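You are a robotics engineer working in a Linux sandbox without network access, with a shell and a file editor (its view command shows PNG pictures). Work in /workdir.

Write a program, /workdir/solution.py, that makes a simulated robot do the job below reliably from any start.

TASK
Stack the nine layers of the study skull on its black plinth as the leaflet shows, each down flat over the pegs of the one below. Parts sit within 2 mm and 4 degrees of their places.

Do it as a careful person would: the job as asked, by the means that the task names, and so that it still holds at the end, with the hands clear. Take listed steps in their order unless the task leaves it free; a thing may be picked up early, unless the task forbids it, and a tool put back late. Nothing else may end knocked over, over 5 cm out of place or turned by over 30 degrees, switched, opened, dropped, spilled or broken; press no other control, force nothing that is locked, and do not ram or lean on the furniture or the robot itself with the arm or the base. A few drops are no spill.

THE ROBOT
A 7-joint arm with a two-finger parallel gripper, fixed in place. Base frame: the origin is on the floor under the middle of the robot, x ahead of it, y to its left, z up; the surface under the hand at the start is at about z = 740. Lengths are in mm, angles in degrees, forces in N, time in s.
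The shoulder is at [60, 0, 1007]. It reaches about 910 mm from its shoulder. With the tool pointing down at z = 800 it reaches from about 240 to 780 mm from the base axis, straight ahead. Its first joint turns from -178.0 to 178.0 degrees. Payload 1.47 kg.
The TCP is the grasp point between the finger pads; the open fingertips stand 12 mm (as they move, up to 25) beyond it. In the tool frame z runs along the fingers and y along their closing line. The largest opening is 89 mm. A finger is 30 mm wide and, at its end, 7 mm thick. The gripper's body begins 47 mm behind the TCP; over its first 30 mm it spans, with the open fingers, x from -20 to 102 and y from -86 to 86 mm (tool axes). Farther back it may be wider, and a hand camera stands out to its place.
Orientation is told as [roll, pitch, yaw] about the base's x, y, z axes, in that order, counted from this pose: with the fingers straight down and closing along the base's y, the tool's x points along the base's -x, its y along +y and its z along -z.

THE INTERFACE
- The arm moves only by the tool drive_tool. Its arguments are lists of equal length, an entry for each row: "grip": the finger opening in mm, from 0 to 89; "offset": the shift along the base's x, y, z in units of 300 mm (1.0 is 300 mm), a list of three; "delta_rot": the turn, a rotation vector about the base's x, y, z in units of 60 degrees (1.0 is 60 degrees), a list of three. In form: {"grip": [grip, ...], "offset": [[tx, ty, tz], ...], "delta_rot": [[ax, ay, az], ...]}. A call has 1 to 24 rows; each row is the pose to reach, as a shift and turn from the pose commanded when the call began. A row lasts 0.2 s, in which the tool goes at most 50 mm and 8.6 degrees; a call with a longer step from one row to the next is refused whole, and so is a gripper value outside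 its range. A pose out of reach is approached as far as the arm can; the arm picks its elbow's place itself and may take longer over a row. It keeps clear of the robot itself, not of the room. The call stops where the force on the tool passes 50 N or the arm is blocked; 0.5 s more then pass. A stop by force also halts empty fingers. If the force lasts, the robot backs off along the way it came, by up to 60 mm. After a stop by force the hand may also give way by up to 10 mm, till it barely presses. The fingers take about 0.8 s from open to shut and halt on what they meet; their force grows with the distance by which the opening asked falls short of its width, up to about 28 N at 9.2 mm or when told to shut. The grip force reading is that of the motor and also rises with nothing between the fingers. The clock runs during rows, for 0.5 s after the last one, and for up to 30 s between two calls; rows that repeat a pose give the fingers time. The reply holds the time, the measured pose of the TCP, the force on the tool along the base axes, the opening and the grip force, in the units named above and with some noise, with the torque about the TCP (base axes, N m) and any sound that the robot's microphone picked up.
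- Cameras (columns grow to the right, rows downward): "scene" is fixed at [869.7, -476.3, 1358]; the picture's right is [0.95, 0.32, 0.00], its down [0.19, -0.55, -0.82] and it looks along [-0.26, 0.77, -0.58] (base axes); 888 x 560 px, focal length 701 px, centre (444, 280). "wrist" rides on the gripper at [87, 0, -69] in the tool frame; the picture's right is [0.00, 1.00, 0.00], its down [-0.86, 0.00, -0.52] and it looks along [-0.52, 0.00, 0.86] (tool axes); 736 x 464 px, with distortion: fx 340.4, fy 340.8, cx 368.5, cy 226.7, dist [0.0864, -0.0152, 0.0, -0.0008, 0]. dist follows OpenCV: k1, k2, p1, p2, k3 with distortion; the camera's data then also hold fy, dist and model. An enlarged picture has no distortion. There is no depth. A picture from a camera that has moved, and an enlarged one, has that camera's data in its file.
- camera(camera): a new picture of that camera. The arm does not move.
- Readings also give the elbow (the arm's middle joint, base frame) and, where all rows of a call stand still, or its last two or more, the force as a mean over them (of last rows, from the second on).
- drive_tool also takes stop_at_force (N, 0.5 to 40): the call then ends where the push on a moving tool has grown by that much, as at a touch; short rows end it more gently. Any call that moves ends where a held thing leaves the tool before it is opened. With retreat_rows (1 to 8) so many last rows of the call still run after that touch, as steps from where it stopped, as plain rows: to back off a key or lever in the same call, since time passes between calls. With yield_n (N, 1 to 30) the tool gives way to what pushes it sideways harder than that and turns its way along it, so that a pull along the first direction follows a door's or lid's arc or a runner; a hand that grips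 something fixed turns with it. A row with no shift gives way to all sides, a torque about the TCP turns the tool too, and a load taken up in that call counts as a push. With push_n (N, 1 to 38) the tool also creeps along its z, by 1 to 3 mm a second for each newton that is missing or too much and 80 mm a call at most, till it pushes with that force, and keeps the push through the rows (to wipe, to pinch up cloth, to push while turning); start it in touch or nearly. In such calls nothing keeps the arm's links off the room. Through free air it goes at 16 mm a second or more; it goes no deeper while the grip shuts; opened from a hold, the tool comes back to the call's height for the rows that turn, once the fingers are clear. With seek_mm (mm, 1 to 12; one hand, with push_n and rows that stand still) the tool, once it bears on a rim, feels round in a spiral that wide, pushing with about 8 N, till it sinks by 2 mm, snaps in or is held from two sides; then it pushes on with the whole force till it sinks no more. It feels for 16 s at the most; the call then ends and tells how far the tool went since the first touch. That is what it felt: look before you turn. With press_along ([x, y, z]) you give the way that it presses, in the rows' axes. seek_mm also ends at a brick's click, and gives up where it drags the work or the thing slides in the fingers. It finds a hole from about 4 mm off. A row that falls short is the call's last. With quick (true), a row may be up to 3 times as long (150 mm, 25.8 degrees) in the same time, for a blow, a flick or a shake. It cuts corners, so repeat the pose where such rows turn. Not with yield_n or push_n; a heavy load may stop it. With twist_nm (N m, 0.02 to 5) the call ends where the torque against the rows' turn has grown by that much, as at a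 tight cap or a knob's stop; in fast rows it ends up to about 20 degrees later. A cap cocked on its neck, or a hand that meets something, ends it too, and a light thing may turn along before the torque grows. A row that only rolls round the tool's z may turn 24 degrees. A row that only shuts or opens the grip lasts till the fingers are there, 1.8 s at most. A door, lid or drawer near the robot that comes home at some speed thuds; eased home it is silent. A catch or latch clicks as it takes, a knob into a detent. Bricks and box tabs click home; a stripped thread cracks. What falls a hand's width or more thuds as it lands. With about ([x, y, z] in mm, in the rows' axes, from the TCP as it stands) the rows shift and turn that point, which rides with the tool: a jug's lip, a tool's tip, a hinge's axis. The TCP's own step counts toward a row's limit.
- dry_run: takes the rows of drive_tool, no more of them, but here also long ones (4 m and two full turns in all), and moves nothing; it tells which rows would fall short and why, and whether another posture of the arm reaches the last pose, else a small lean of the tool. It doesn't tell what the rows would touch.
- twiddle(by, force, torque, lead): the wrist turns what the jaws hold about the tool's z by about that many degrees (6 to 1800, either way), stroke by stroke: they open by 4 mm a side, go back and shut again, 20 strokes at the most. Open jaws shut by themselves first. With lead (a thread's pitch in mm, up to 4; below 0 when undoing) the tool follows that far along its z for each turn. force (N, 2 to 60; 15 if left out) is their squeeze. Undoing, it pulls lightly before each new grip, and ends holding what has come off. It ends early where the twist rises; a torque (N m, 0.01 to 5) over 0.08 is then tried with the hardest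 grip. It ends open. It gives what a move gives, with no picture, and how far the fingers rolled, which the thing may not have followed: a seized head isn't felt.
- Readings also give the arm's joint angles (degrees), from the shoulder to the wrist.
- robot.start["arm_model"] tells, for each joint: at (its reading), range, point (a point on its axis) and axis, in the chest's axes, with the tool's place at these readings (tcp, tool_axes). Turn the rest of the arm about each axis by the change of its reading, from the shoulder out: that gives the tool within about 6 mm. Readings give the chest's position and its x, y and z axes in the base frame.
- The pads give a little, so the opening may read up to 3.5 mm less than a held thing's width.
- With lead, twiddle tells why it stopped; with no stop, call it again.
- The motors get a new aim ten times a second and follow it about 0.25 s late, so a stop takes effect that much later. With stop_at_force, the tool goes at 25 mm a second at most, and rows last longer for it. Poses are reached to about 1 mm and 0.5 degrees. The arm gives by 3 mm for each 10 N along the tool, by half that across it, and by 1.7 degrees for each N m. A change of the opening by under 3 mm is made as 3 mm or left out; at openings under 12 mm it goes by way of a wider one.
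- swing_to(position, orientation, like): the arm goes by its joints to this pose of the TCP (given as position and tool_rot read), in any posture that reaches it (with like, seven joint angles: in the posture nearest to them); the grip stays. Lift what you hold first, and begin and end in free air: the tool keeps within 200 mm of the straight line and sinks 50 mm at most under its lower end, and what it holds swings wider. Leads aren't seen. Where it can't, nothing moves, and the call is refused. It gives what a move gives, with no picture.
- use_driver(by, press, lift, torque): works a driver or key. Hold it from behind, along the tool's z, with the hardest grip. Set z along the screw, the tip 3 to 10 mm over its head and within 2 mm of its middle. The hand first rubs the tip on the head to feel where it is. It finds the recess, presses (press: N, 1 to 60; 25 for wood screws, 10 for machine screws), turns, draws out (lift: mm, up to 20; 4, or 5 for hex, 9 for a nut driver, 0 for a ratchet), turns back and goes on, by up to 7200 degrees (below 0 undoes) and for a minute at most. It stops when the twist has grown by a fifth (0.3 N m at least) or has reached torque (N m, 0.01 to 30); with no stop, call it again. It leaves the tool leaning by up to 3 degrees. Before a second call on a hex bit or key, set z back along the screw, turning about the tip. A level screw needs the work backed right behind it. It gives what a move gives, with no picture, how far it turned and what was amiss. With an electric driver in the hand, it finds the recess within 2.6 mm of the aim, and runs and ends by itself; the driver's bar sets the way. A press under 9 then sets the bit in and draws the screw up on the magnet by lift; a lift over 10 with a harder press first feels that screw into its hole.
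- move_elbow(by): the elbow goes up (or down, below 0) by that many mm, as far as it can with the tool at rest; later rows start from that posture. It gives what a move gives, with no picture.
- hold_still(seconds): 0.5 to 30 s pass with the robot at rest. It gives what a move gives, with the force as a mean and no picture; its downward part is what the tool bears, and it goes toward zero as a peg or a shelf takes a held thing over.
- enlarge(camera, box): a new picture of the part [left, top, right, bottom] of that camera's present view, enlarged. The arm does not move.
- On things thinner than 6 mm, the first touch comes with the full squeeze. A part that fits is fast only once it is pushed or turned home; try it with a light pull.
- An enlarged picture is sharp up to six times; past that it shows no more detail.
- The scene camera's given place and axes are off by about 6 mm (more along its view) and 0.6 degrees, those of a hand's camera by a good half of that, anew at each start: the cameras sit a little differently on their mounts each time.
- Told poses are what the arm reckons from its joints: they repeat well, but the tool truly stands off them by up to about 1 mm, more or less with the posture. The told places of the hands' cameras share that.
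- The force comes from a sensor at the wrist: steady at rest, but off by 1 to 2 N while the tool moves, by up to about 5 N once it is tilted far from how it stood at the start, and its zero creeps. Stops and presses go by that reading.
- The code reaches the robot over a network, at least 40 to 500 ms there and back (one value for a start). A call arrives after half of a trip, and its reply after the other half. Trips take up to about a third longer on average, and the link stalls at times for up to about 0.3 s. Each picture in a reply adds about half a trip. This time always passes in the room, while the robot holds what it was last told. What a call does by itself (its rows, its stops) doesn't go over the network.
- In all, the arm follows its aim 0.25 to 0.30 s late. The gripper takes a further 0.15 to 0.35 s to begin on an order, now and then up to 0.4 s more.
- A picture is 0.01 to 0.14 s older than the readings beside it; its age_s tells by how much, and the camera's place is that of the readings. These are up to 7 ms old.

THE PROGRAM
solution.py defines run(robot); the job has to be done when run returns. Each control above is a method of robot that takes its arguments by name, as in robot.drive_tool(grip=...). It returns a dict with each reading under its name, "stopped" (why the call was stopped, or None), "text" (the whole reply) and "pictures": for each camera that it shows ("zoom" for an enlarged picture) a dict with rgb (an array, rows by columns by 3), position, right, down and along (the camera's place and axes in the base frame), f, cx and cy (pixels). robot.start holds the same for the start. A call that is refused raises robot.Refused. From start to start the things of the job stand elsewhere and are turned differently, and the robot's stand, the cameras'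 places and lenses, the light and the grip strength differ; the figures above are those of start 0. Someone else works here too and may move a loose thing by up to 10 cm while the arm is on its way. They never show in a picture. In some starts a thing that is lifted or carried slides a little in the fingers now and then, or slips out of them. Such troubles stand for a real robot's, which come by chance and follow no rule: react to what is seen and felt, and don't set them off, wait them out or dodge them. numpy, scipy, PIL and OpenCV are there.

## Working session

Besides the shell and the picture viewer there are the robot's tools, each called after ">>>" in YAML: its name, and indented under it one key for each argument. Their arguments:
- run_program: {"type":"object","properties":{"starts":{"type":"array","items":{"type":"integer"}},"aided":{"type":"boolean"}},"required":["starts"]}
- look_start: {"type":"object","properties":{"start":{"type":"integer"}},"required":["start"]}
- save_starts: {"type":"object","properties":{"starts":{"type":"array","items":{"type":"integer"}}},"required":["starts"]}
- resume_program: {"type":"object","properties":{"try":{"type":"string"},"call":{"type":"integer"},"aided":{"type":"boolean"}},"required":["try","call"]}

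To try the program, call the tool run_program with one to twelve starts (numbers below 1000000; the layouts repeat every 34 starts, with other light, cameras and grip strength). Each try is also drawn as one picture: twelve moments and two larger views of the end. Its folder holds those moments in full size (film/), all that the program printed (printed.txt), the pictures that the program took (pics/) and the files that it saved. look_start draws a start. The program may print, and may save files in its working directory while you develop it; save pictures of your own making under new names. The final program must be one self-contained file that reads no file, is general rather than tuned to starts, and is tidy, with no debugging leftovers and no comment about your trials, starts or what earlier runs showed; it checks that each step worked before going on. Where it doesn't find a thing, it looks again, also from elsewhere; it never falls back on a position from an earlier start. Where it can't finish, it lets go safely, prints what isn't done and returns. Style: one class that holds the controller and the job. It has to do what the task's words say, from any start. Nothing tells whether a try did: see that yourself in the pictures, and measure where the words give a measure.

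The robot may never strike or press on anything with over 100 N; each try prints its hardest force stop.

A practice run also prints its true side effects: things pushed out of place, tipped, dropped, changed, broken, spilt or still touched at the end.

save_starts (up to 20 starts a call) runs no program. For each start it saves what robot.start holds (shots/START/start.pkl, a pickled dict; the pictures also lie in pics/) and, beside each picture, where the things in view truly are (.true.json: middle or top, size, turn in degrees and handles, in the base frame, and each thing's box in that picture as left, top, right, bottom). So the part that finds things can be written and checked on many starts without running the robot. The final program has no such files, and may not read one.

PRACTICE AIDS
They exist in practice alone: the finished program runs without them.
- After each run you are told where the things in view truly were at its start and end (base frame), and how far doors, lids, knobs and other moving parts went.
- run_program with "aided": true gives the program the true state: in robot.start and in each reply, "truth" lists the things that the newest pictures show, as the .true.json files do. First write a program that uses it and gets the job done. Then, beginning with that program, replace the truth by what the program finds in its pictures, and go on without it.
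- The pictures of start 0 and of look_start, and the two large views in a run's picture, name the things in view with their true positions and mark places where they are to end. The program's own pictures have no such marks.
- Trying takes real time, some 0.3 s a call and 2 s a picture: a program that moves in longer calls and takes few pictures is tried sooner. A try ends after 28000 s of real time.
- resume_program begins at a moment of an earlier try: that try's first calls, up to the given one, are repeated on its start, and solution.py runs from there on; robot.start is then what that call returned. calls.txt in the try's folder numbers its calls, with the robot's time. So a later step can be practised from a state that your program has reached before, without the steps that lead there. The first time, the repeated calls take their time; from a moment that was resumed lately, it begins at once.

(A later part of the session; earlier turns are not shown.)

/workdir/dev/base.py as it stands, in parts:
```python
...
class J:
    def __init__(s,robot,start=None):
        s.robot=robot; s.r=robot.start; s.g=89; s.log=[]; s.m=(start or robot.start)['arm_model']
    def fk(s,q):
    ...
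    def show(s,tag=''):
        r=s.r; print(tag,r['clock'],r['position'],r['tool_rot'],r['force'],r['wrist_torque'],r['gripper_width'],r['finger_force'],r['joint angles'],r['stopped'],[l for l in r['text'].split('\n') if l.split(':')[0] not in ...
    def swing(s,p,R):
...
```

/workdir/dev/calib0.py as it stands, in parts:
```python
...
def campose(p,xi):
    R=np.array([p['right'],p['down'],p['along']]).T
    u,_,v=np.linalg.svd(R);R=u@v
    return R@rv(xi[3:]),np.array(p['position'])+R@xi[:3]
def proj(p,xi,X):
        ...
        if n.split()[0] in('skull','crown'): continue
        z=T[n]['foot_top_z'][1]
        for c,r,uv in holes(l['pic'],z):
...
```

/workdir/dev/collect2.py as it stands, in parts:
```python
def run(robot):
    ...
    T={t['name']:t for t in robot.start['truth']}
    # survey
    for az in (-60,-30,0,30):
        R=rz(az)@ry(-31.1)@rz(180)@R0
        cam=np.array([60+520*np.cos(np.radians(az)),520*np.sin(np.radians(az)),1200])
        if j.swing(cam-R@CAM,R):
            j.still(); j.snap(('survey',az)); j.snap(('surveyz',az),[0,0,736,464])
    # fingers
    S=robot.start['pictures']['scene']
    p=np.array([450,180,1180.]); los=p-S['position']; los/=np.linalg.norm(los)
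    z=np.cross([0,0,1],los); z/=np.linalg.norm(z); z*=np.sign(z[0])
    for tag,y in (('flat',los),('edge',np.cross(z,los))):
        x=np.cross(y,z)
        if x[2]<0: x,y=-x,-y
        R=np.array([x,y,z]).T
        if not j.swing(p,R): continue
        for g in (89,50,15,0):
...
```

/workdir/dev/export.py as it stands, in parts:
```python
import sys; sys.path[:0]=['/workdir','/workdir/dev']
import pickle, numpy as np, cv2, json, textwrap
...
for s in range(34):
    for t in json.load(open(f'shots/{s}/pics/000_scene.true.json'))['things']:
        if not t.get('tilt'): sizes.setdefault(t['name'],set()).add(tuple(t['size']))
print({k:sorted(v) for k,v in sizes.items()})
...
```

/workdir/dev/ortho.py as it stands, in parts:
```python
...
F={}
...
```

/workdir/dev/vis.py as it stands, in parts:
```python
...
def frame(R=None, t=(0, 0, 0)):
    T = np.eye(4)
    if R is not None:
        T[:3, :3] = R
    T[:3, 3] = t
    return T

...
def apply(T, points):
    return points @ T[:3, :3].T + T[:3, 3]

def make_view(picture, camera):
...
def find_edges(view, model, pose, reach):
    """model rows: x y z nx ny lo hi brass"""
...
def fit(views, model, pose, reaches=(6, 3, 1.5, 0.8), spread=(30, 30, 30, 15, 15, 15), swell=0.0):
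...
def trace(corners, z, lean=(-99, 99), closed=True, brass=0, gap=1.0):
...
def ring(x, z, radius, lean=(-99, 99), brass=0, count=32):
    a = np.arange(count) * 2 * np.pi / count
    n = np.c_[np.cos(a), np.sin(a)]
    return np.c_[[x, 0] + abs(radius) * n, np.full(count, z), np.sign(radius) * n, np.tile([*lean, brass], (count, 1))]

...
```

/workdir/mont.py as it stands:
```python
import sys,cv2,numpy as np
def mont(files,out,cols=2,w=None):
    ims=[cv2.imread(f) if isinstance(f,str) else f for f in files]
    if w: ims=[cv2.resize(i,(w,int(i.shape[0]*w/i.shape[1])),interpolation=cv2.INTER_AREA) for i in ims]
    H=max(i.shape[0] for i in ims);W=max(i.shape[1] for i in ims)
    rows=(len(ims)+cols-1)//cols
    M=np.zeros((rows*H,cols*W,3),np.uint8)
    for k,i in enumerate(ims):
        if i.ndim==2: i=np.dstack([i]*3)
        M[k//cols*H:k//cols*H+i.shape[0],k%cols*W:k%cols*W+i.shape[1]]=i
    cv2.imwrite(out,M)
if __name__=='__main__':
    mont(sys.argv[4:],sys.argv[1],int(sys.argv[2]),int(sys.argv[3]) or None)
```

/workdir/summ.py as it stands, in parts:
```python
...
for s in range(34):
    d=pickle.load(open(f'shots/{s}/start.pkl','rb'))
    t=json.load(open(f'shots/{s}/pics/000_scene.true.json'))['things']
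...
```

View /workdir/a.png

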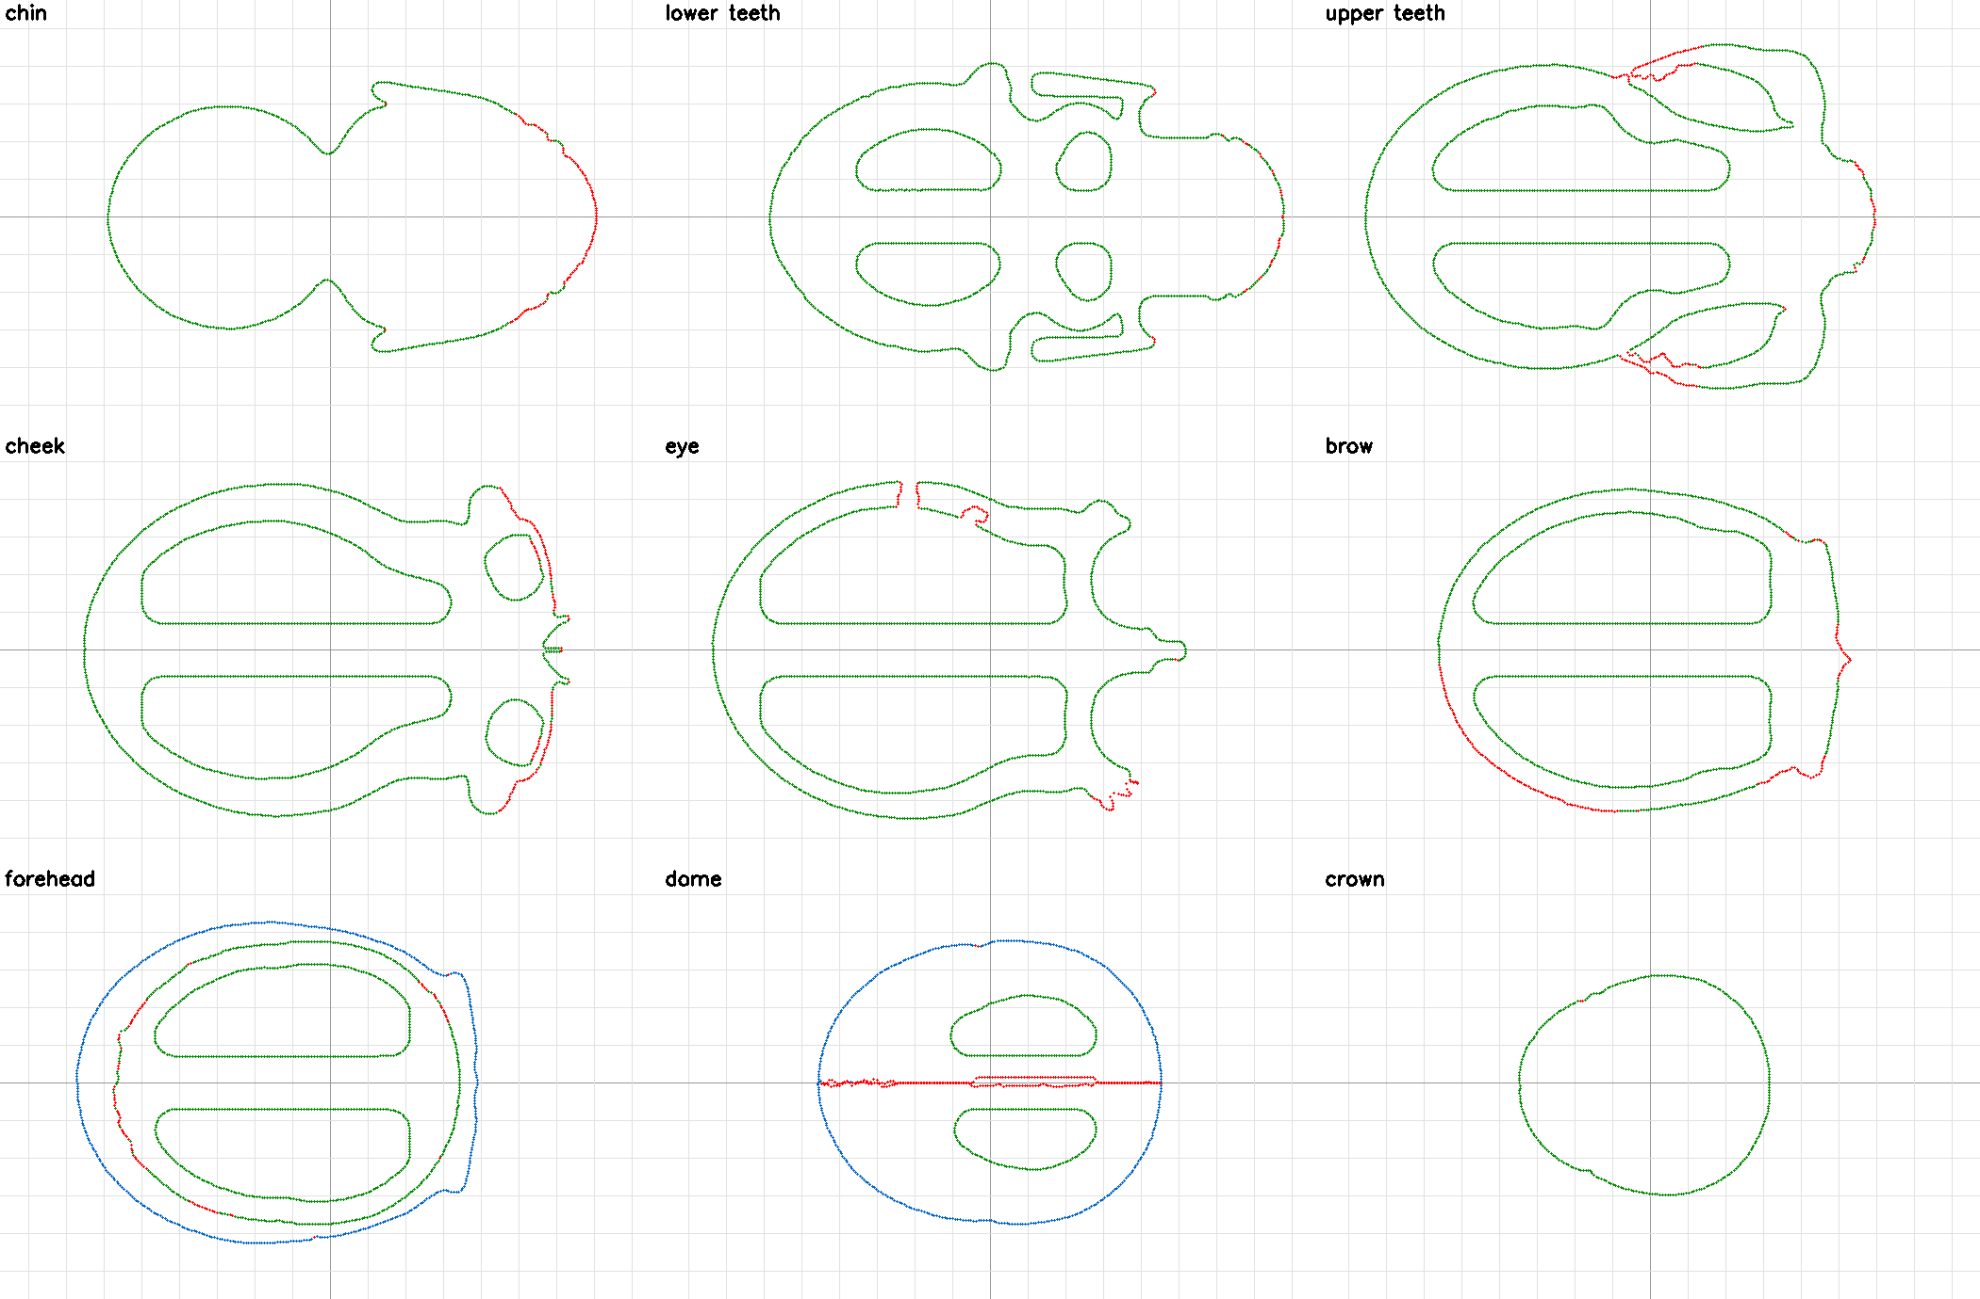

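View /workdir/b.png

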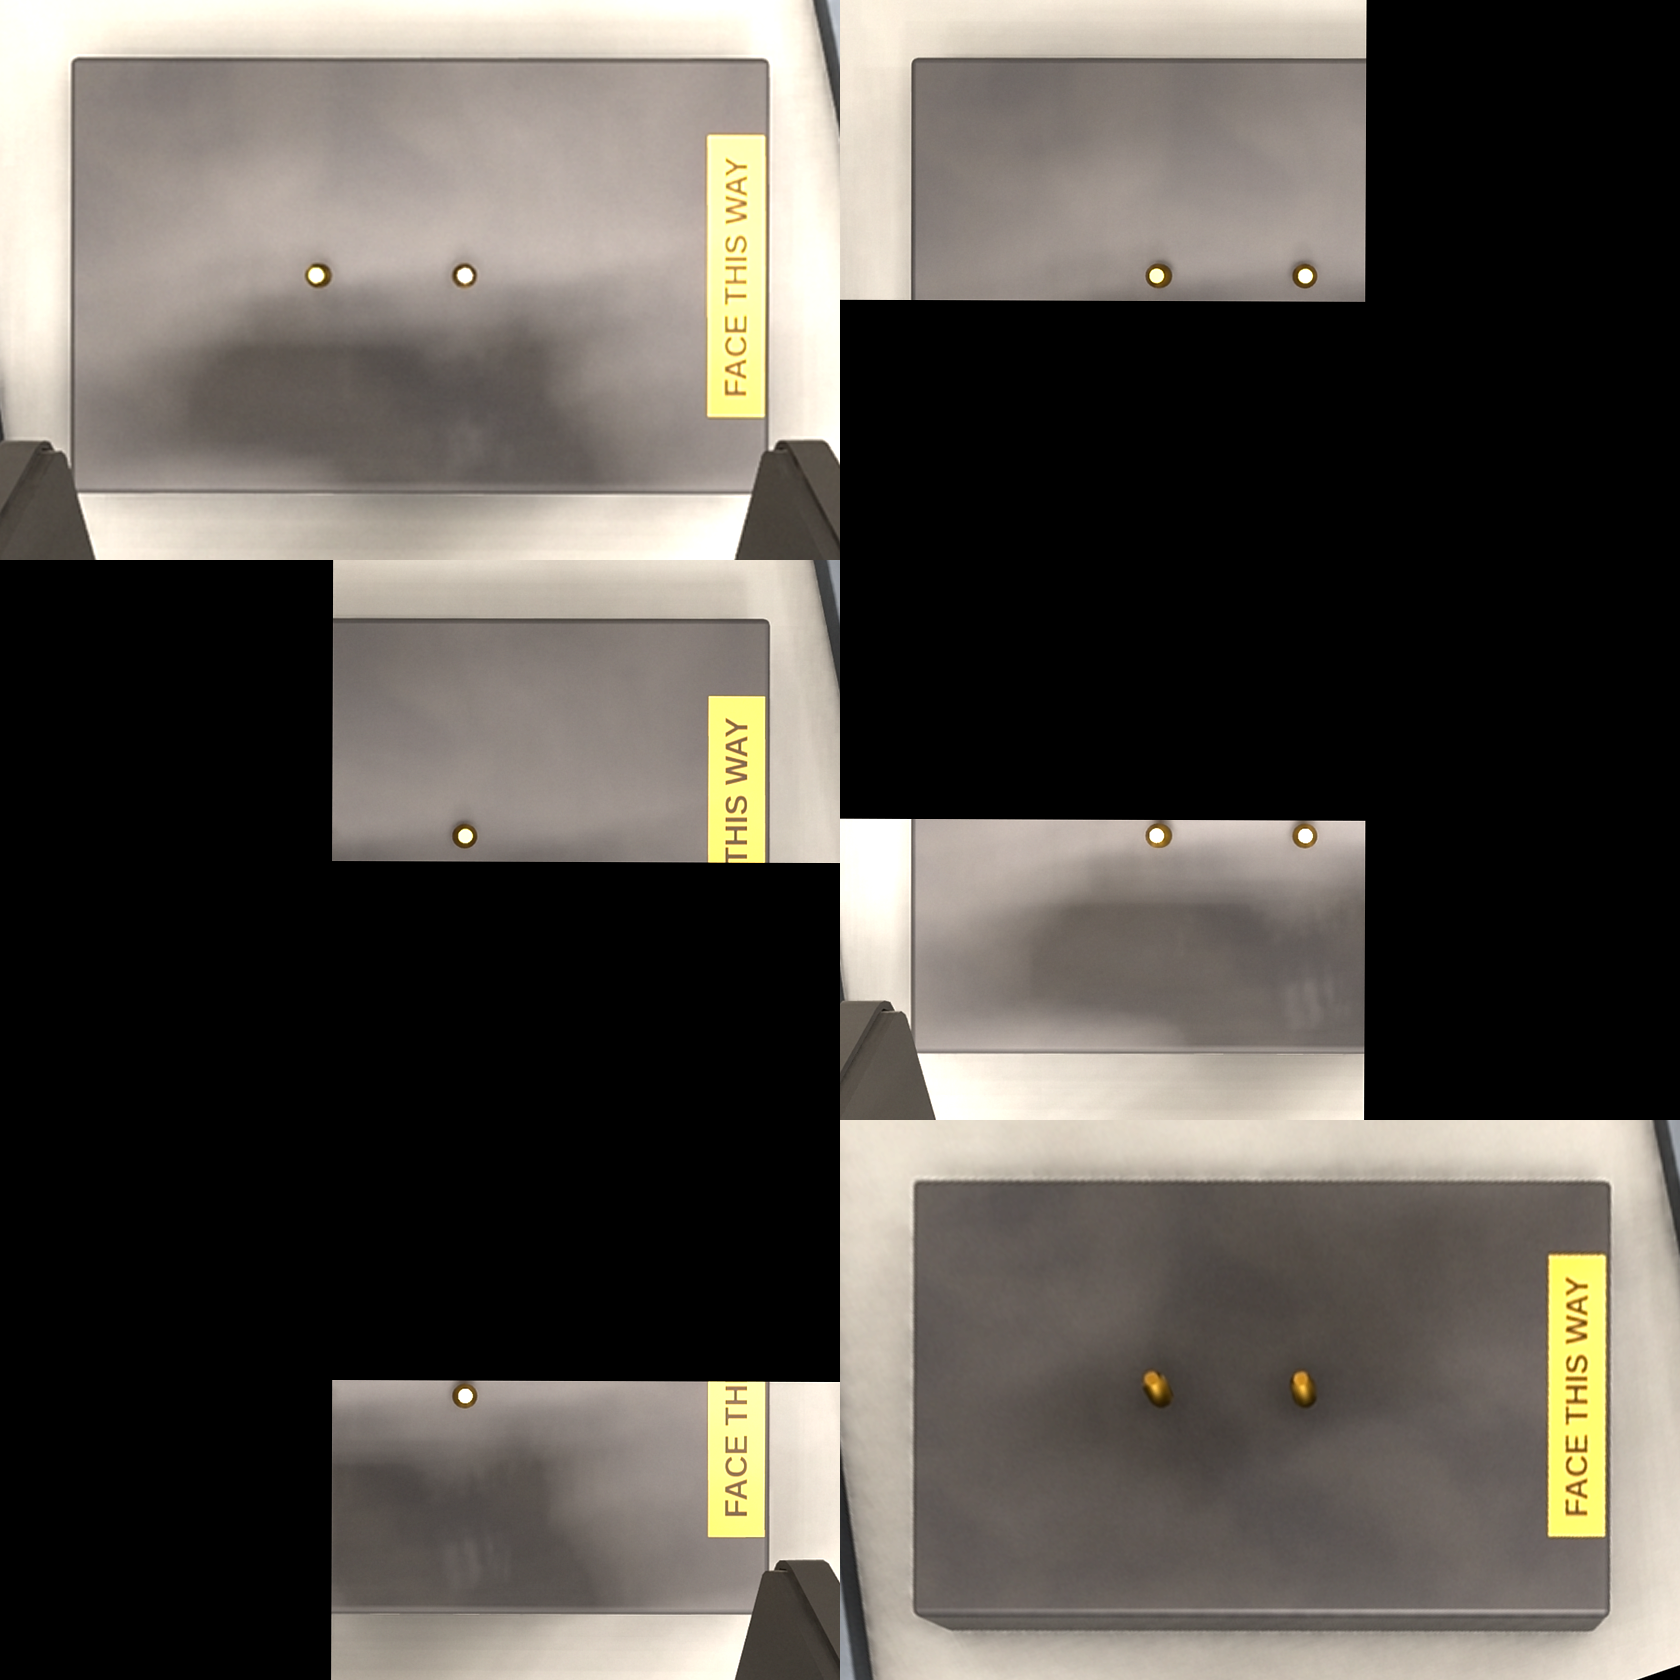

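```bash
cd /workdir; sed -i "s/if not t.get('tilt'): sizes/if 'size' in t and not t.get('tilt'): sizes/" dev/export.py; python3 dev/export.py | cut -c1-700 | head -150 > /tmp/o.txt; head -1 /tmp/o.txt; wc dev/outlines.py
cat > dev/plinth.py <<'E'
from ortho import *
from vis import *
ls=[l for l in L if l['tag'][0]=='skull plinth']
R,t,_=F['skull plinth']
V=[make_view(l['pic'],frame(*campose(l['pic'],xi))) for l in ls]
P=frame(R,t+R@[-7,1,0])
def rect(x0,x1,y): return [(x0,-y),(x1,-y),(x1,y),(x0,y)]
lab=trace(rect(79,93.3,35.2),0,brass=1,gap=.5)
r=fit(V,lab,P,(3,1.5,.8),(9,9,9,.01,.01,9)); print('label',np.linalg.inv(P)@r['pose'][:,3],r['pose'][2,3],r['support'],r['error'],r['swell'])
def peg(x): return np.vstack([ring(x,z,3.,(-.08,.08),1,96) for z in (1,2,3)]+[ring(x,0,3.,(-9,0),1,24)])
P=r['pose']
for x in (-18,18):
    q=fit(V,peg(x),P,(2,1,.8),(5,5,.001,.001,.001,.001)); print('peg',x,np.linalg.inv(P)@q['pose'][:,3],q['support'],q['error'],np.median(q['miss']),q['swell'])
q=fit(V,np.vstack([peg(-18),peg(18)]),P,(2,1,.8),(5,5,.001,.001,.001,.001)); P=q['pose']
def sides(m,tag):
  for i,(l,v) in enumerate(zip(ls,V)):
    if l['tag'][1][:3] in('mid',): continue
    e=find_edges(v,m,P,2.5)
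    if not e: continue
    miss=(apply(P,m[e['index'],:3])*e['plane']).sum(1)-e['level']
    k=((np.c_[m[e['index'],3:5],0*miss]@P[:3,:3].T)*e['plane']).sum(1); off=-miss/k; n=m[e['index'],3:5]
    eye=(v['camera'][:3,3]-P[:3,3])@P[:3,:3]; ray=m[e['index'],:3]-eye; lean=(ray[:,:2]*n).sum(1)/-ray[:,2]
    print(tag,l['tag'][1],[(d,round(float(np.median(off[n@d>.99])),2),round(float(np.median(lean[n@d>.99])),2)) for d in((1,0),(-1,0),(0,1),(0,-1)) if (n@d>.99).sum()>10])
sides(lab,'label')
sides(np.vstack([trace(rect(-81,95,55)[::-1],0,(-9,0)),trace(rect(-81,95,55)[::-1],740-P[2,3],(0,9))]),'body')
print(P[2,3])
E
python3 dev/plinth.py
```

```text
{'skull plinth': [(110.0, 176.0, 23.0)], 'chin layer': [(74.0, 134.0, 18.0)], 'lower teeth layer': [(81.0, 140.0, 18.0)], 'upper teeth layer': [(91.0, 142.0, 18.0)], 'cheek layer': [(91.0, 135.0, 18.0)], 'eye layer': [(89.0, 129.0, 18.0)], 'brow layer': [(89.0, 125.0, 18.0)], 'forehead layer': [(85.0, 106.0, 18.0)], 'crown layer': [(52.0, 58.0, 29.0)], 'skull board': [(238.0, 350.0, 8.0)], 'layer board': [(238.0, 350.0, 8.0)], 'dome layer': [(75.0, 90.0, 16.0)], 'skull leaflet': [(420.0, 193.0, 265.0)]}
  68  681 6349 dev/outlines.py
label [-0.30326421  0.01976008  0.28733381  1.        ] 756.7873338050804 0.7382242601083785 0.18681999701406146 0.48409340021197994
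peg -18 [1.20406688e-01 1.08322513e-01 6.04929028e-07 1.00000000e+00] 0.9184491978609626 0.1344519709199228 0.07979617387090215 0.07086545550027241
peg 18 [ 2.96060105e-01  1.15044470e-01 -4.30735599e-06  1.00000000e+00] 0.9688022284122563 0.11939670950637706 0.07481460336673676 0.0019388508545119653
label top [((1, 0), 0.39, 0.39), ((-1, 0), 0.75, -0.32), ((0, 1), 0.56, 0.17), ((0, -1), 0.39, 0.15)]
label tile [((1, 0), 0.01, 0.39), ((-1, 0), 0.35, -0.32), ((0, 1), 0.02, 0.17)]
label tile [((1, 0), -0.03, 0.39), ((-1, 0), 0.39, -0.32), ((0, -1), 0.22, 0.15)]
label obl-150 [((1, 0), 0.5, 0.27), ((-1, 0), 0.6, -0.2), ((0, 1), 0.7, 0.77), ((0, -1), 0.54, -0.39)]
label obl-80 [((1, 0), 0.18, -0.14), ((-1, 0), 0.52, 0.22), ((0, 1), 0.34, 0.22), ((0, -1), 0.36, 0.16)]
label obl0 [((1, 0), -0.04, 0.34), ((-1, 0), 0.98, -0.26), ((0, 1), 0.25, -0.4), ((0, -1), 0.52, 0.78)]
label obl80 [((1, 0), -0.05, 1.03), ((-1, 0), 1.36, -0.95), ((0, 1), 0.16, -0.03), ((0, -1), 1.01, 0.41)]
label obl150 [((1, 0), 0.36, 0.87), ((-1, 0), 1.08, -0.8), ((0, 1), 0.72, 0.65), ((0, -1), 0.68, -0.27)]
body top [((1, 0), 0.69, -0.41), ((-1, 0), 0.71, -0.39), ((0, 1), 0.54, -0.24), ((0, -1), 0.48, -0.26)]
body tile [((1, 0), 0.83, -0.41), ((0, -1), 0.59, -0.26)]
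body tile [((-1, 0), 0.75, -0.39), ((0, -1), 0.66, -0.26)]
body tile [((1, 0), 0.78, -0.41), ((0, 1), 0.6, -0.24)]
body tile [((-1, 0), 0.79, -0.39), ((0, 1), 0.53, -0.24)]
body obl-150 [((1, 0), 1.45, -0.66), ((-1, 0), 0.47, -0.28), ((0, 1), 0.64, 0.26), ((0, -1), 1.41, -0.88)]
body obl-80 [((1, 0), 1.57, -1.08), ((-1, 0), 0.24, 0.12), ((0, 1), 0.64, -0.27), ((0, -1), 0.68, -0.32)]
body obl0 [((1, 0), 0.43, -0.6), ((-1, 0), 1.1, -0.35), ((0, 1), 1.27, -0.88), ((0, -1), -1.68, 0.27)]
body obl80 [((1, 0), 0.94, 0.08), ((-1, 0), 1.89, -1.04), ((0, 1), 0.7, -0.51), ((0, -1), 0.52, -0.08)]
body obl150 [((1, 0), 0.24, -0.07), ((-1, 0), 1.41, -0.88), ((0, 1), 0.31, 0.15), ((0, -1), 1.39, -0.76)]
756.7873397748173
```

View /workdir/a.png

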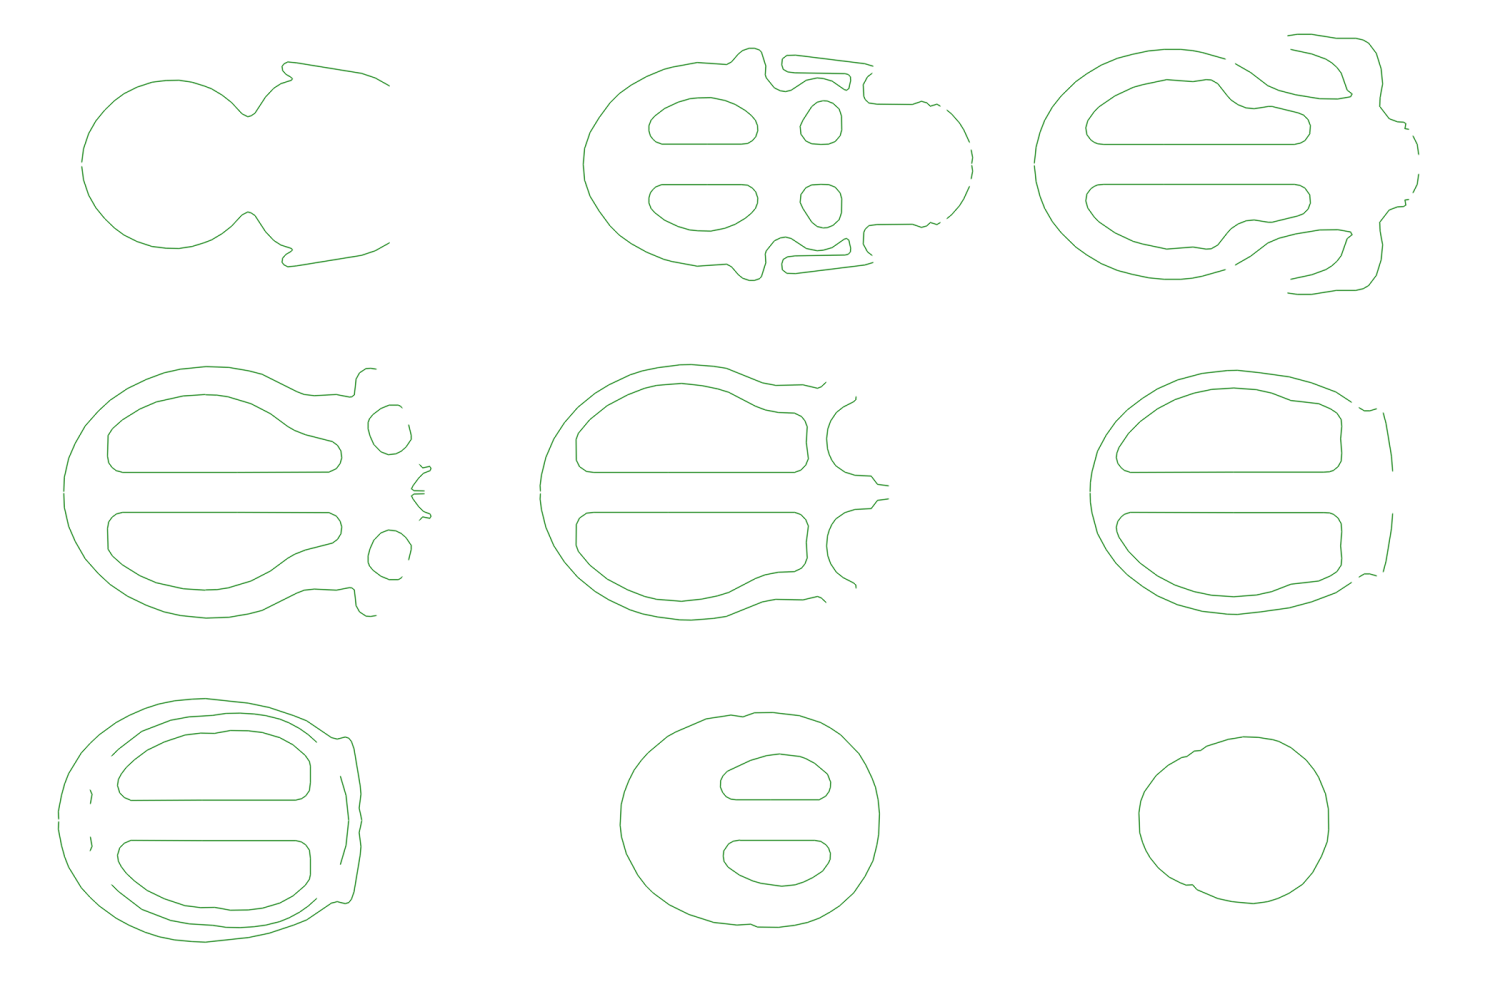

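```bash
cd /workdir; mkdir -p src; cat > src/a_head.py <<'E'
"""Stacks the nine layers of the study skull on its plinth.

The hand camera finds each part by its outline. A layer is taken by its middle bar, measured again in the
fingers, lined up with the pegs below and lowered by feel. Lengths are in mm, angles in degrees, poses are
4 x 4 matrices. A layer's frame lies on its underside, midway between its holes, with x toward the face;
the plinth's frame lies on its top, midway between its pegs.
"""
from itertools import product
from types import SimpleNamespace

import cv2
import numpy as np
from scipy import fft
from scipy.optimize import least_squares
from scipy.spatial.transform import Rotation

LAYERS = ('chin', 'lower teeth', 'upper teeth', 'cheek', 'eye', 'brow', 'forehead', 'dome', 'crown')
THICKNESS = 11.5
PEG_HEIGHT = 7.0
PLINTH_HEIGHT = 16.0
BOARD_HEIGHT = 8.0
TABLE = 740.0
LEAFLET_LEAN = 27.0

# Outlines in tenths of a mm, with the material on their left: 'top' on the upper face, 'foot' on the
# underside, 'brim' where the upper face meets a sloping side. All but dome and crown are mirrored in y.
E
cat > src/c_vision.py <<'E'


# ---- Geometry

def turn(vector):
    return cv2.Rodrigues(np.radians(np.asarray(vector, float)))[0]


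def turn_of(matrix):
    return Rotation.from_matrix(matrix[:3, :3]).as_rotvec(degrees=True)


def frame(rotation=np.eye(3), place=(0, 0, 0)):
    pose = np.eye(4)
    pose[:3, :3], pose[:3, 3] = rotation, place
    return pose


def shift(x=0.0, y=0.0, z=0.0):
    return frame(place=(x, y, z))


def spin(x=0.0, y=0.0, z=0.0):
    return frame(turn((x, y, z)))


def inverse(pose):
    return np.linalg.inv(pose)


def apply(pose, points):
    return np.asarray(points) @ pose[:3, :3].T + pose[:3, 3]


def heading(vector):
    return np.degrees(np.arctan2(vector[1], vector[0]))


def wrap(angle):
    return (angle + 180) % 360 - 180


def tilt_of(pose):
    return np.degrees(np.arccos(min(abs(pose[2, 2]), 1.0)))


def levelled(pose):
    return frame(turn((0, 0, heading(pose[:3, 0]))), pose[:3, 3])


def difference(a, b):
    """The distance and the angle between two poses."""
    return np.linalg.norm(a[:3, 3] - b[:3, 3]), np.linalg.norm(turn_of(inverse(a) @ b))


def corners(*spans):
    return np.array(list(product(*spans)), float)


def box_distance(points, low, high):
    """The distance of the nearest point from a box; below zero inside it."""
    out = np.maximum(np.subtract(low, points), np.subtract(points, high))
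    return (np.linalg.norm(np.maximum(out, 0), axis=-1) + np.minimum(out.max(-1), 0)).min()


# ---- Edge models. A row holds a point (x, y, z), the normal (x, y) toward the darker side, the range of
# the sight line's slope along that normal in which the edge shows, and 1 where it is yellow, not bright.

ALWAYS = (-99, 99)


def trace(line, z, slopes=ALWAYS, yellow=0, gap=1.0):
    line = np.asarray(line, float)
    run = np.r_[0, np.cumsum(np.linalg.norm(np.diff(line, axis=0), axis=1))]
    count = max(int(run[-1] / gap), 1)
    marks = (np.arange(count) + 0.5) * run[-1] / count
    behind, points, ahead = (np.c_[np.interp(marks + d, run, line[:, 0]), np.interp(marks + d, run, line[:, 1])]
                             for d in (-0.5, 0, 0.5))
    along = (ahead - behind) / np.linalg.norm(ahead - behind, axis=1)[:, None]
    return np.c_[points, np.full(count, z), along[:, 1], -along[:, 0], np.tile([*slopes, yellow], (count, 1))]


def ring(x, z, radius, slopes=ALWAYS, yellow=0, count=24):
    """A disc's edge, or with a radius below zero a hole's."""
    angles = np.arange(count) * 2 * np.pi / count
    out = np.c_[np.cos(angles), np.sin(angles)]
    return np.c_[[x, 0] + abs(radius) * out, np.full(count, z), np.sign(radius) * out,
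                 np.tile([*slopes, yellow], (count, 1))]


def rectangle(back, front, half):
    return [(back, -half), (front, -half), (front, half), (back, half), (back, -half)]


def peg(x, z):
    return np.vstack([ring(x, z, 3.0, (-99, 0), 1), ring(x, z + 2, 3.0, (-0.1, 0.1), 1, 48)])


def layer_model(name):
    foot_shows = {'forehead': 0.05, 'dome': 0.3, 'crown': 0.8}
    rows = []
    for kind, text in OUTLINES[name].items():
        z, slopes = {'top': (THICKNESS, ALWAYS), 'brim': (THICKNESS, (0.55, 99)),
                     'foot': (0.3 * (name == 'crown'), (-99, foot_shows.get(name)))}[kind]
        for piece in text.split(';'):
            line = np.array([pair.split(',') for pair in piece.split()], float) / 10
            rows.append(trace(line, z, slopes))
            if name not in ('dome', 'crown'):
                rows.append(trace(line[::-1] * [1, -1], z, slopes))
    if name == 'crown':
        rows += [ring(-1.8, z, 6.9, (-0.06, 0.06), 1, 96) for z in (19, 21, 23, 25)]
        rows += [ring(-1.8, 27, 6.6, (0.1, 0.4), 1, 48), ring(-1.8, 30, 5.2, (0.5, 99), 1, 32)]
    else:
        holes, pegs = ((-19, 19), (-7, 29)) if LAYERS.index(name) % 2 else ((-18, 18), (-30, 8))
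        rows += [ring(x, THICKNESS, -3.3) for x in holes] + [peg(x, THICKNESS) for x in pegs]
    return np.vstack(rows)


def plinth_model():
    body = rectangle(-81, 95, 55)[::-1]
    return np.vstack([trace(body, -0.8, (-99, 0), gap=2), trace(body, -PLINTH_HEIGHT + 1, (0, 99), gap=2),
                      trace(rectangle(78.8, 93.5, 35.3), 0.1, yellow=1), peg(-18, 0), peg(18, 0)])


def leaflet_model():
    """The sheet's border, in a frame at the middle of its foot with x up the sheet."""
    return trace(rectangle(0, 297, 210), 0, gap=5)


def seat(index):
    """A layer's place in the plinth's frame."""
    return shift(-11.0 * (index % 2), 0, index * THICKNESS)


# ---- Pictures

def make_view(picture, camera):
    rgb = cv2.GaussianBlur(picture['rgb'].astype(np.float32), (0, 0), 0.8)
    shades = [0.7 * rgb[..., 0] + 0.3 * rgb[..., 1], 255 * (rgb[..., 0] - rgb[..., 2]) / (rgb[..., 0] + 25)]
    slopes = np.dstack([cv2.Sobel(s, cv2.CV_32F, dx, 1 - dx, scale=1 / 8) for s in shades for dx in (1, 0)])
    free = np.zeros(rgb.shape[:2], np.uint8)
    free[4:-4, 4:-4] = 1
    return SimpleNamespace(camera=camera, f=picture['f'], centre=np.array([picture['cx'], picture['cy']]),
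                           shades=shades, slopes=slopes, free=free)


def camera_of(picture):
    left, _, right = np.linalg.svd(np.array([picture['right'], picture['down'], picture['along']]).T)
    return frame(left @ right, picture['position'])


def project(view, points):
    """The pixels of points, and the size of a pixel there."""
    local = (points - view.camera[:3, 3]) @ view.camera[:3, :3]
    size = np.maximum(local[..., 2], 1.0) / view.f
    return local[..., :2] / size[..., None] + view.centre, size


def sample(image, pixels, mode=cv2.INTER_LINEAR):
    pixels = np.asarray(pixels, np.float32)
    if pixels.ndim == 2:
        return cv2.remap(image, pixels[None], None, mode)[0]
    return cv2.remap(image, pixels, None, mode)


def blank_out(view, points):
    """Leaves out of the view what a convex body with these corners hides."""
    pixels = np.clip(project(view, points)[0], -20000, 20000).astype(np.int32)
    cv2.fillConvexPoly(view.free, cv2.convexHull(pixels), 0)


def find_edges(view, model, pose, reach):
    """Looks across the model's visible edges. Each edge found is a plane through the camera."""
    eye = apply(inverse(pose), view.camera[:3, 3])
    ray = model[:, :3] - eye
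    slope = (ray[:, :2] * model[:, 3:5]).sum(1) / np.maximum(-ray[:, 2], 1e-3)
    facing = (slope >= model[:, 5]) & (slope <= model[:, 6])
    points = apply(pose, model[:, :3])
    pixels, size = project(view, points)
    seen = facing & (sample(view.free, pixels, cv2.INTER_NEAREST) > 0)
    if seen.sum() < 20:
        return None
    rows, points, pixels, size = model[seen], points[seen], pixels[seen], size[seen]
    along = project(view, points + 0.1 * np.c_[-rows[:, 4], rows[:, 3]] @ pose[:3, :2].T)[0] - pixels
    normal = np.c_[-along[:, 1], along[:, 0]] / (np.linalg.norm(along, axis=1)[:, None] + 1e-9)
    half = int(np.clip(reach / np.median(size), 3, 60))
    steps = np.arange(-half - 1, half + 2)
    line = pixels[:, None] + steps[None, :, None] * normal[:, None]
    rise = sample(view.slopes, line)
    rise = np.where(rows[:, 7, None, None] > 0, rise[..., 2:], rise[..., :2])
    fall = -(rise * normal[:, None]).sum(2)
    skew = np.abs(rise[..., 0] * normal[:, None, 1] - rise[..., 1] * normal[:, None, 0])[:, 1:-1]
    before, here, after = fall[:, :-2], fall[:, 1:-1], fall[:, 2:]
    peak = (here >= before) & (here > after) & (here > 1.6 * skew)
    peak &= sample(view.free, line[:, 1:-1], cv2.INTER_NEAREST) > 0
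    best = (np.where(peak, here, 0) * np.exp(-(steps[1:-1] / half) ** 2)).argmax(1)
    before, here, after, peak = (a[np.arange(len(best)), best] for a in (before, here, after, peak))
    found = peak & (here > max(1.5, 0.1 * np.percentile(here, 75)))
    if found.sum() < 12:
        return None
    offset = best - half + 0.5 * (before - after) / np.minimum(before - 2 * here + after, -1e-6)
    edge = (pixels + offset[:, None] * normal - view.centre) / view.f
    planes = np.c_[normal, -(normal * edge).sum(1)]
    planes /= np.linalg.norm(planes, axis=1)[:, None]
    return SimpleNamespace(points=rows[found, :3], planes=planes[found], size=size[found],
                           seen=int(seen.sum()), facing=int(facing.sum()))


def fit(view, model, guess, spread, reaches=(8, 4, 2, 1, 0.8)):
    """Moves the model onto the view's edges. spread: how far the guess may be off in place, height, tilt, yaw.

    The result's support is the share of the visible edges that were met, its score that of all facing ones.
    """
    place, height, tilt, yaw = spread
    prior = 1 / np.array([place, place, height, tilt, tilt, yaw]) ** 2
    pose = guess
    for reach in reaches:
        edges = find_edges(view, model, pose, reach)
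        if edges is None:
            return SimpleNamespace(pose=guess, support=0.0, score=0.0)
        planes = edges.planes @ view.camera[:3, :3].T
        for scale in (1.0, 0.6, 0.4, 0.25, 0.25):
            points = apply(pose, edges.points)
            miss = ((points - view.camera[:3, 3]) * planes).sum(1) + 0.15 * edges.size
            width = np.maximum(scale * reach, 0.6 * edges.size)
            weight = 1 / (1 + (miss / width) ** 2) ** 2 / (2 * width) ** 2
            effect = np.c_[planes, np.radians(np.cross(points - pose[:3, 3], planes))]
            drift = np.r_[pose[:3, 3] - guess[:3, 3], turn_of(pose[:3, :3] @ guess[:3, :3].T)]
            step = -np.linalg.solve(effect.T @ (effect * weight[:, None]) + np.diag(prior),
                                    effect.T @ (weight * miss) + prior * drift)
            pose = frame(turn(step[3:]) @ pose[:3, :3], pose[:3, 3] + step[:3])
    met = np.abs(miss) < np.maximum(0.35, 0.8 * edges.size)
    return SimpleNamespace(pose=pose, support=met.sum() / edges.seen, score=met.sum() / edges.facing,
                           points=edges.points[met], planes=edges.planes[met], size=edges.size[met])


def search(view, marks, plane, radius, angles, cell, count):
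    """The best poses for a model's marks, shifted within a plane by up to radius and turned by the angles."""
    extent = np.abs(marks[:, :2]).max()
    side = fft.next_fast_len(int(2 * (radius + extent) / cell))
    axis = (np.arange(side) - side // 2) * cell
    x, y = np.meshgrid(axis, axis)
    levels = []
    for z, yellow in np.unique(marks[:, [2, 7]], axis=0):
        pixels, size = project(view, apply(plane, np.dstack([x, y, np.full_like(x, z)])))
        free = cv2.erode(sample(view.free, pixels, cv2.INTER_NEAREST), np.ones((5, 5)))
        if not free.any():
            continue
        shade = cv2.GaussianBlur(view.shades[int(yellow)], (0, 0), 0.4 * cell / np.median(size[free > 0]))
        rise_y, rise_x = np.gradient(cv2.GaussianBlur(sample(shade, pixels), (0, 0), 0.7))
        fall = -(rise_x + 1j * rise_y) * free
        rows = marks[(marks[:, 2] == z) & (marks[:, 7] == yellow)]
        levels.append((fft.fft2((fall / (np.abs(fall) + 8)).astype(np.complex64)),
                       (rows[:, 0] + 1j * rows[:, 1]) / cell, rows[:, 3] + 1j * rows[:, 4]))
    best, best_angle = np.zeros((side, side)), np.zeros((side, side))
    for angle in angles if levels else ():
        rotor, total = np.exp(1j * np.radians(angle)), 0
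        for spectrum, points, normals in levels:
            stamp = np.zeros((side, side), np.complex64)
            at = points * rotor
            np.add.at(stamp, (np.rint(at.imag).astype(int), np.rint(at.real).astype(int)), normals * rotor)
            total = total + spectrum * np.conj(fft.fft2(stamp))
        score = fft.ifft2(total).real
        best_angle[score > best] = angle
        best = np.maximum(best, score)
    best[np.hypot(x, y) > radius] = 0
    poses = []
    while len(poses) < count and best.max() > 0:
        top = np.unravel_index(best.argmax(), best.shape)
        poses.append(plane @ shift(x[top], y[top]) @ spin(z=best_angle[top]))
        best[np.hypot(x - x[top], y - y[top]) < 8 * cell] = 0
    return poses
E
cat > dev/t_search.py <<'E'
import sys,time,pickle,json; sys.path[:0]=['/workdir','/workdir/dev']
exec(open('src/a_head.py').read()+open('dev/outlines.py').read()+open('src/c_vision.py').read())
from mont import mont
CX={'chin':9.2,'lower teeth':12.5,'upper teeth':-3.5,'cheek':2.9,'eye':-12.1,'brow':.4,'forehead':-14.1,'dome':.4,'crown':-4.2,'plinth':7}
def truths(things):
    out={}
    for t in things:
        n=t['name'].replace(' layer','').replace('skull ','')
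        if n in CX: out[n]=frame(turn((0,0,t['yaw']-90)),[*t['centre'][:2],t['foot_top_z'][0]+16*(n=='plinth')])@shift(-CX[n])
        if n=='leaflet': out[n]=frame(turn((0,0,t['yaw']+90)),[*t['centre'][:2],740])@shift(-96.5)
    return out
MOD={n:layer_model(n) for n in LAYERS}; MOD['plinth']=plinth_model(); MOD['leaflet']=leaflet_model()
def draw(im,view,m,pose,col=(0,200,0)):
    for p in project(view,apply(pose,m[:,:3]))[0]:
        if np.abs(p).max()<5000: cv2.circle(im,tuple(np.round(p*16).astype(int).tolist()),12,col,-1,cv2.LINE_AA,4)
if __name__=='__main__':
    ims=[]
    for s in (0,3,7,12,19,26):
        p=pickle.load(open(f'shots/{s}/start.pkl','rb'))['pictures']['scene']; T=truths(json.load(open(f'shots/{s}/pics/000_scene.true.json'))['things'])
        v=make_view(p,camera_of(p)); im=p['rgb'][...,::-1].copy()
        P=T['leaflet']@spin(y=LEAFLET_LEAN-90)
        draw(im,v,MOD['leaflet'],P,(0,0,255)); r=fit(v,MOD['leaflet'],P,(20,5,2,5),(16,8,4,2)); draw(im,v,MOD['leaflet'],r.pose); print(s,r.support,r.score,(inverse(P)@r.pose)[:3,3].round(1),turn_of(inverse(P)@r.pose).round(1))
        ims.append(im)
    mont(ims,'a.png',3,660)
    for s in range(34):
        T=truths(json.load(open(f'shots/{s}/pics/000_scene.true.json'))['things']); st=pickle.load(open(f'shots/{s}/start.pkl','rb'))
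        if 'leaflet' in T: print(s,'leaflet',T['leaflet'][:2,3].round(),round(heading(T['leaflet'][:3,0])),'plinth in it',(inverse(T['leaflet'])@T['plinth'])[:2,3].round(),'start',np.round(st['position']),np.round(st['arm_model']['point'][1]),st['chest position'])
E
python3 dev/t_search.py
```

```text
Traceback (most recent call last):
  File "/workdir/dev/t_search.py", line 21, in <module>
    P=T['leaflet']@spin(y=LEAFLET_LEAN-90)
      ~^^^^^^^^^^^
KeyError: 'leaflet'
```

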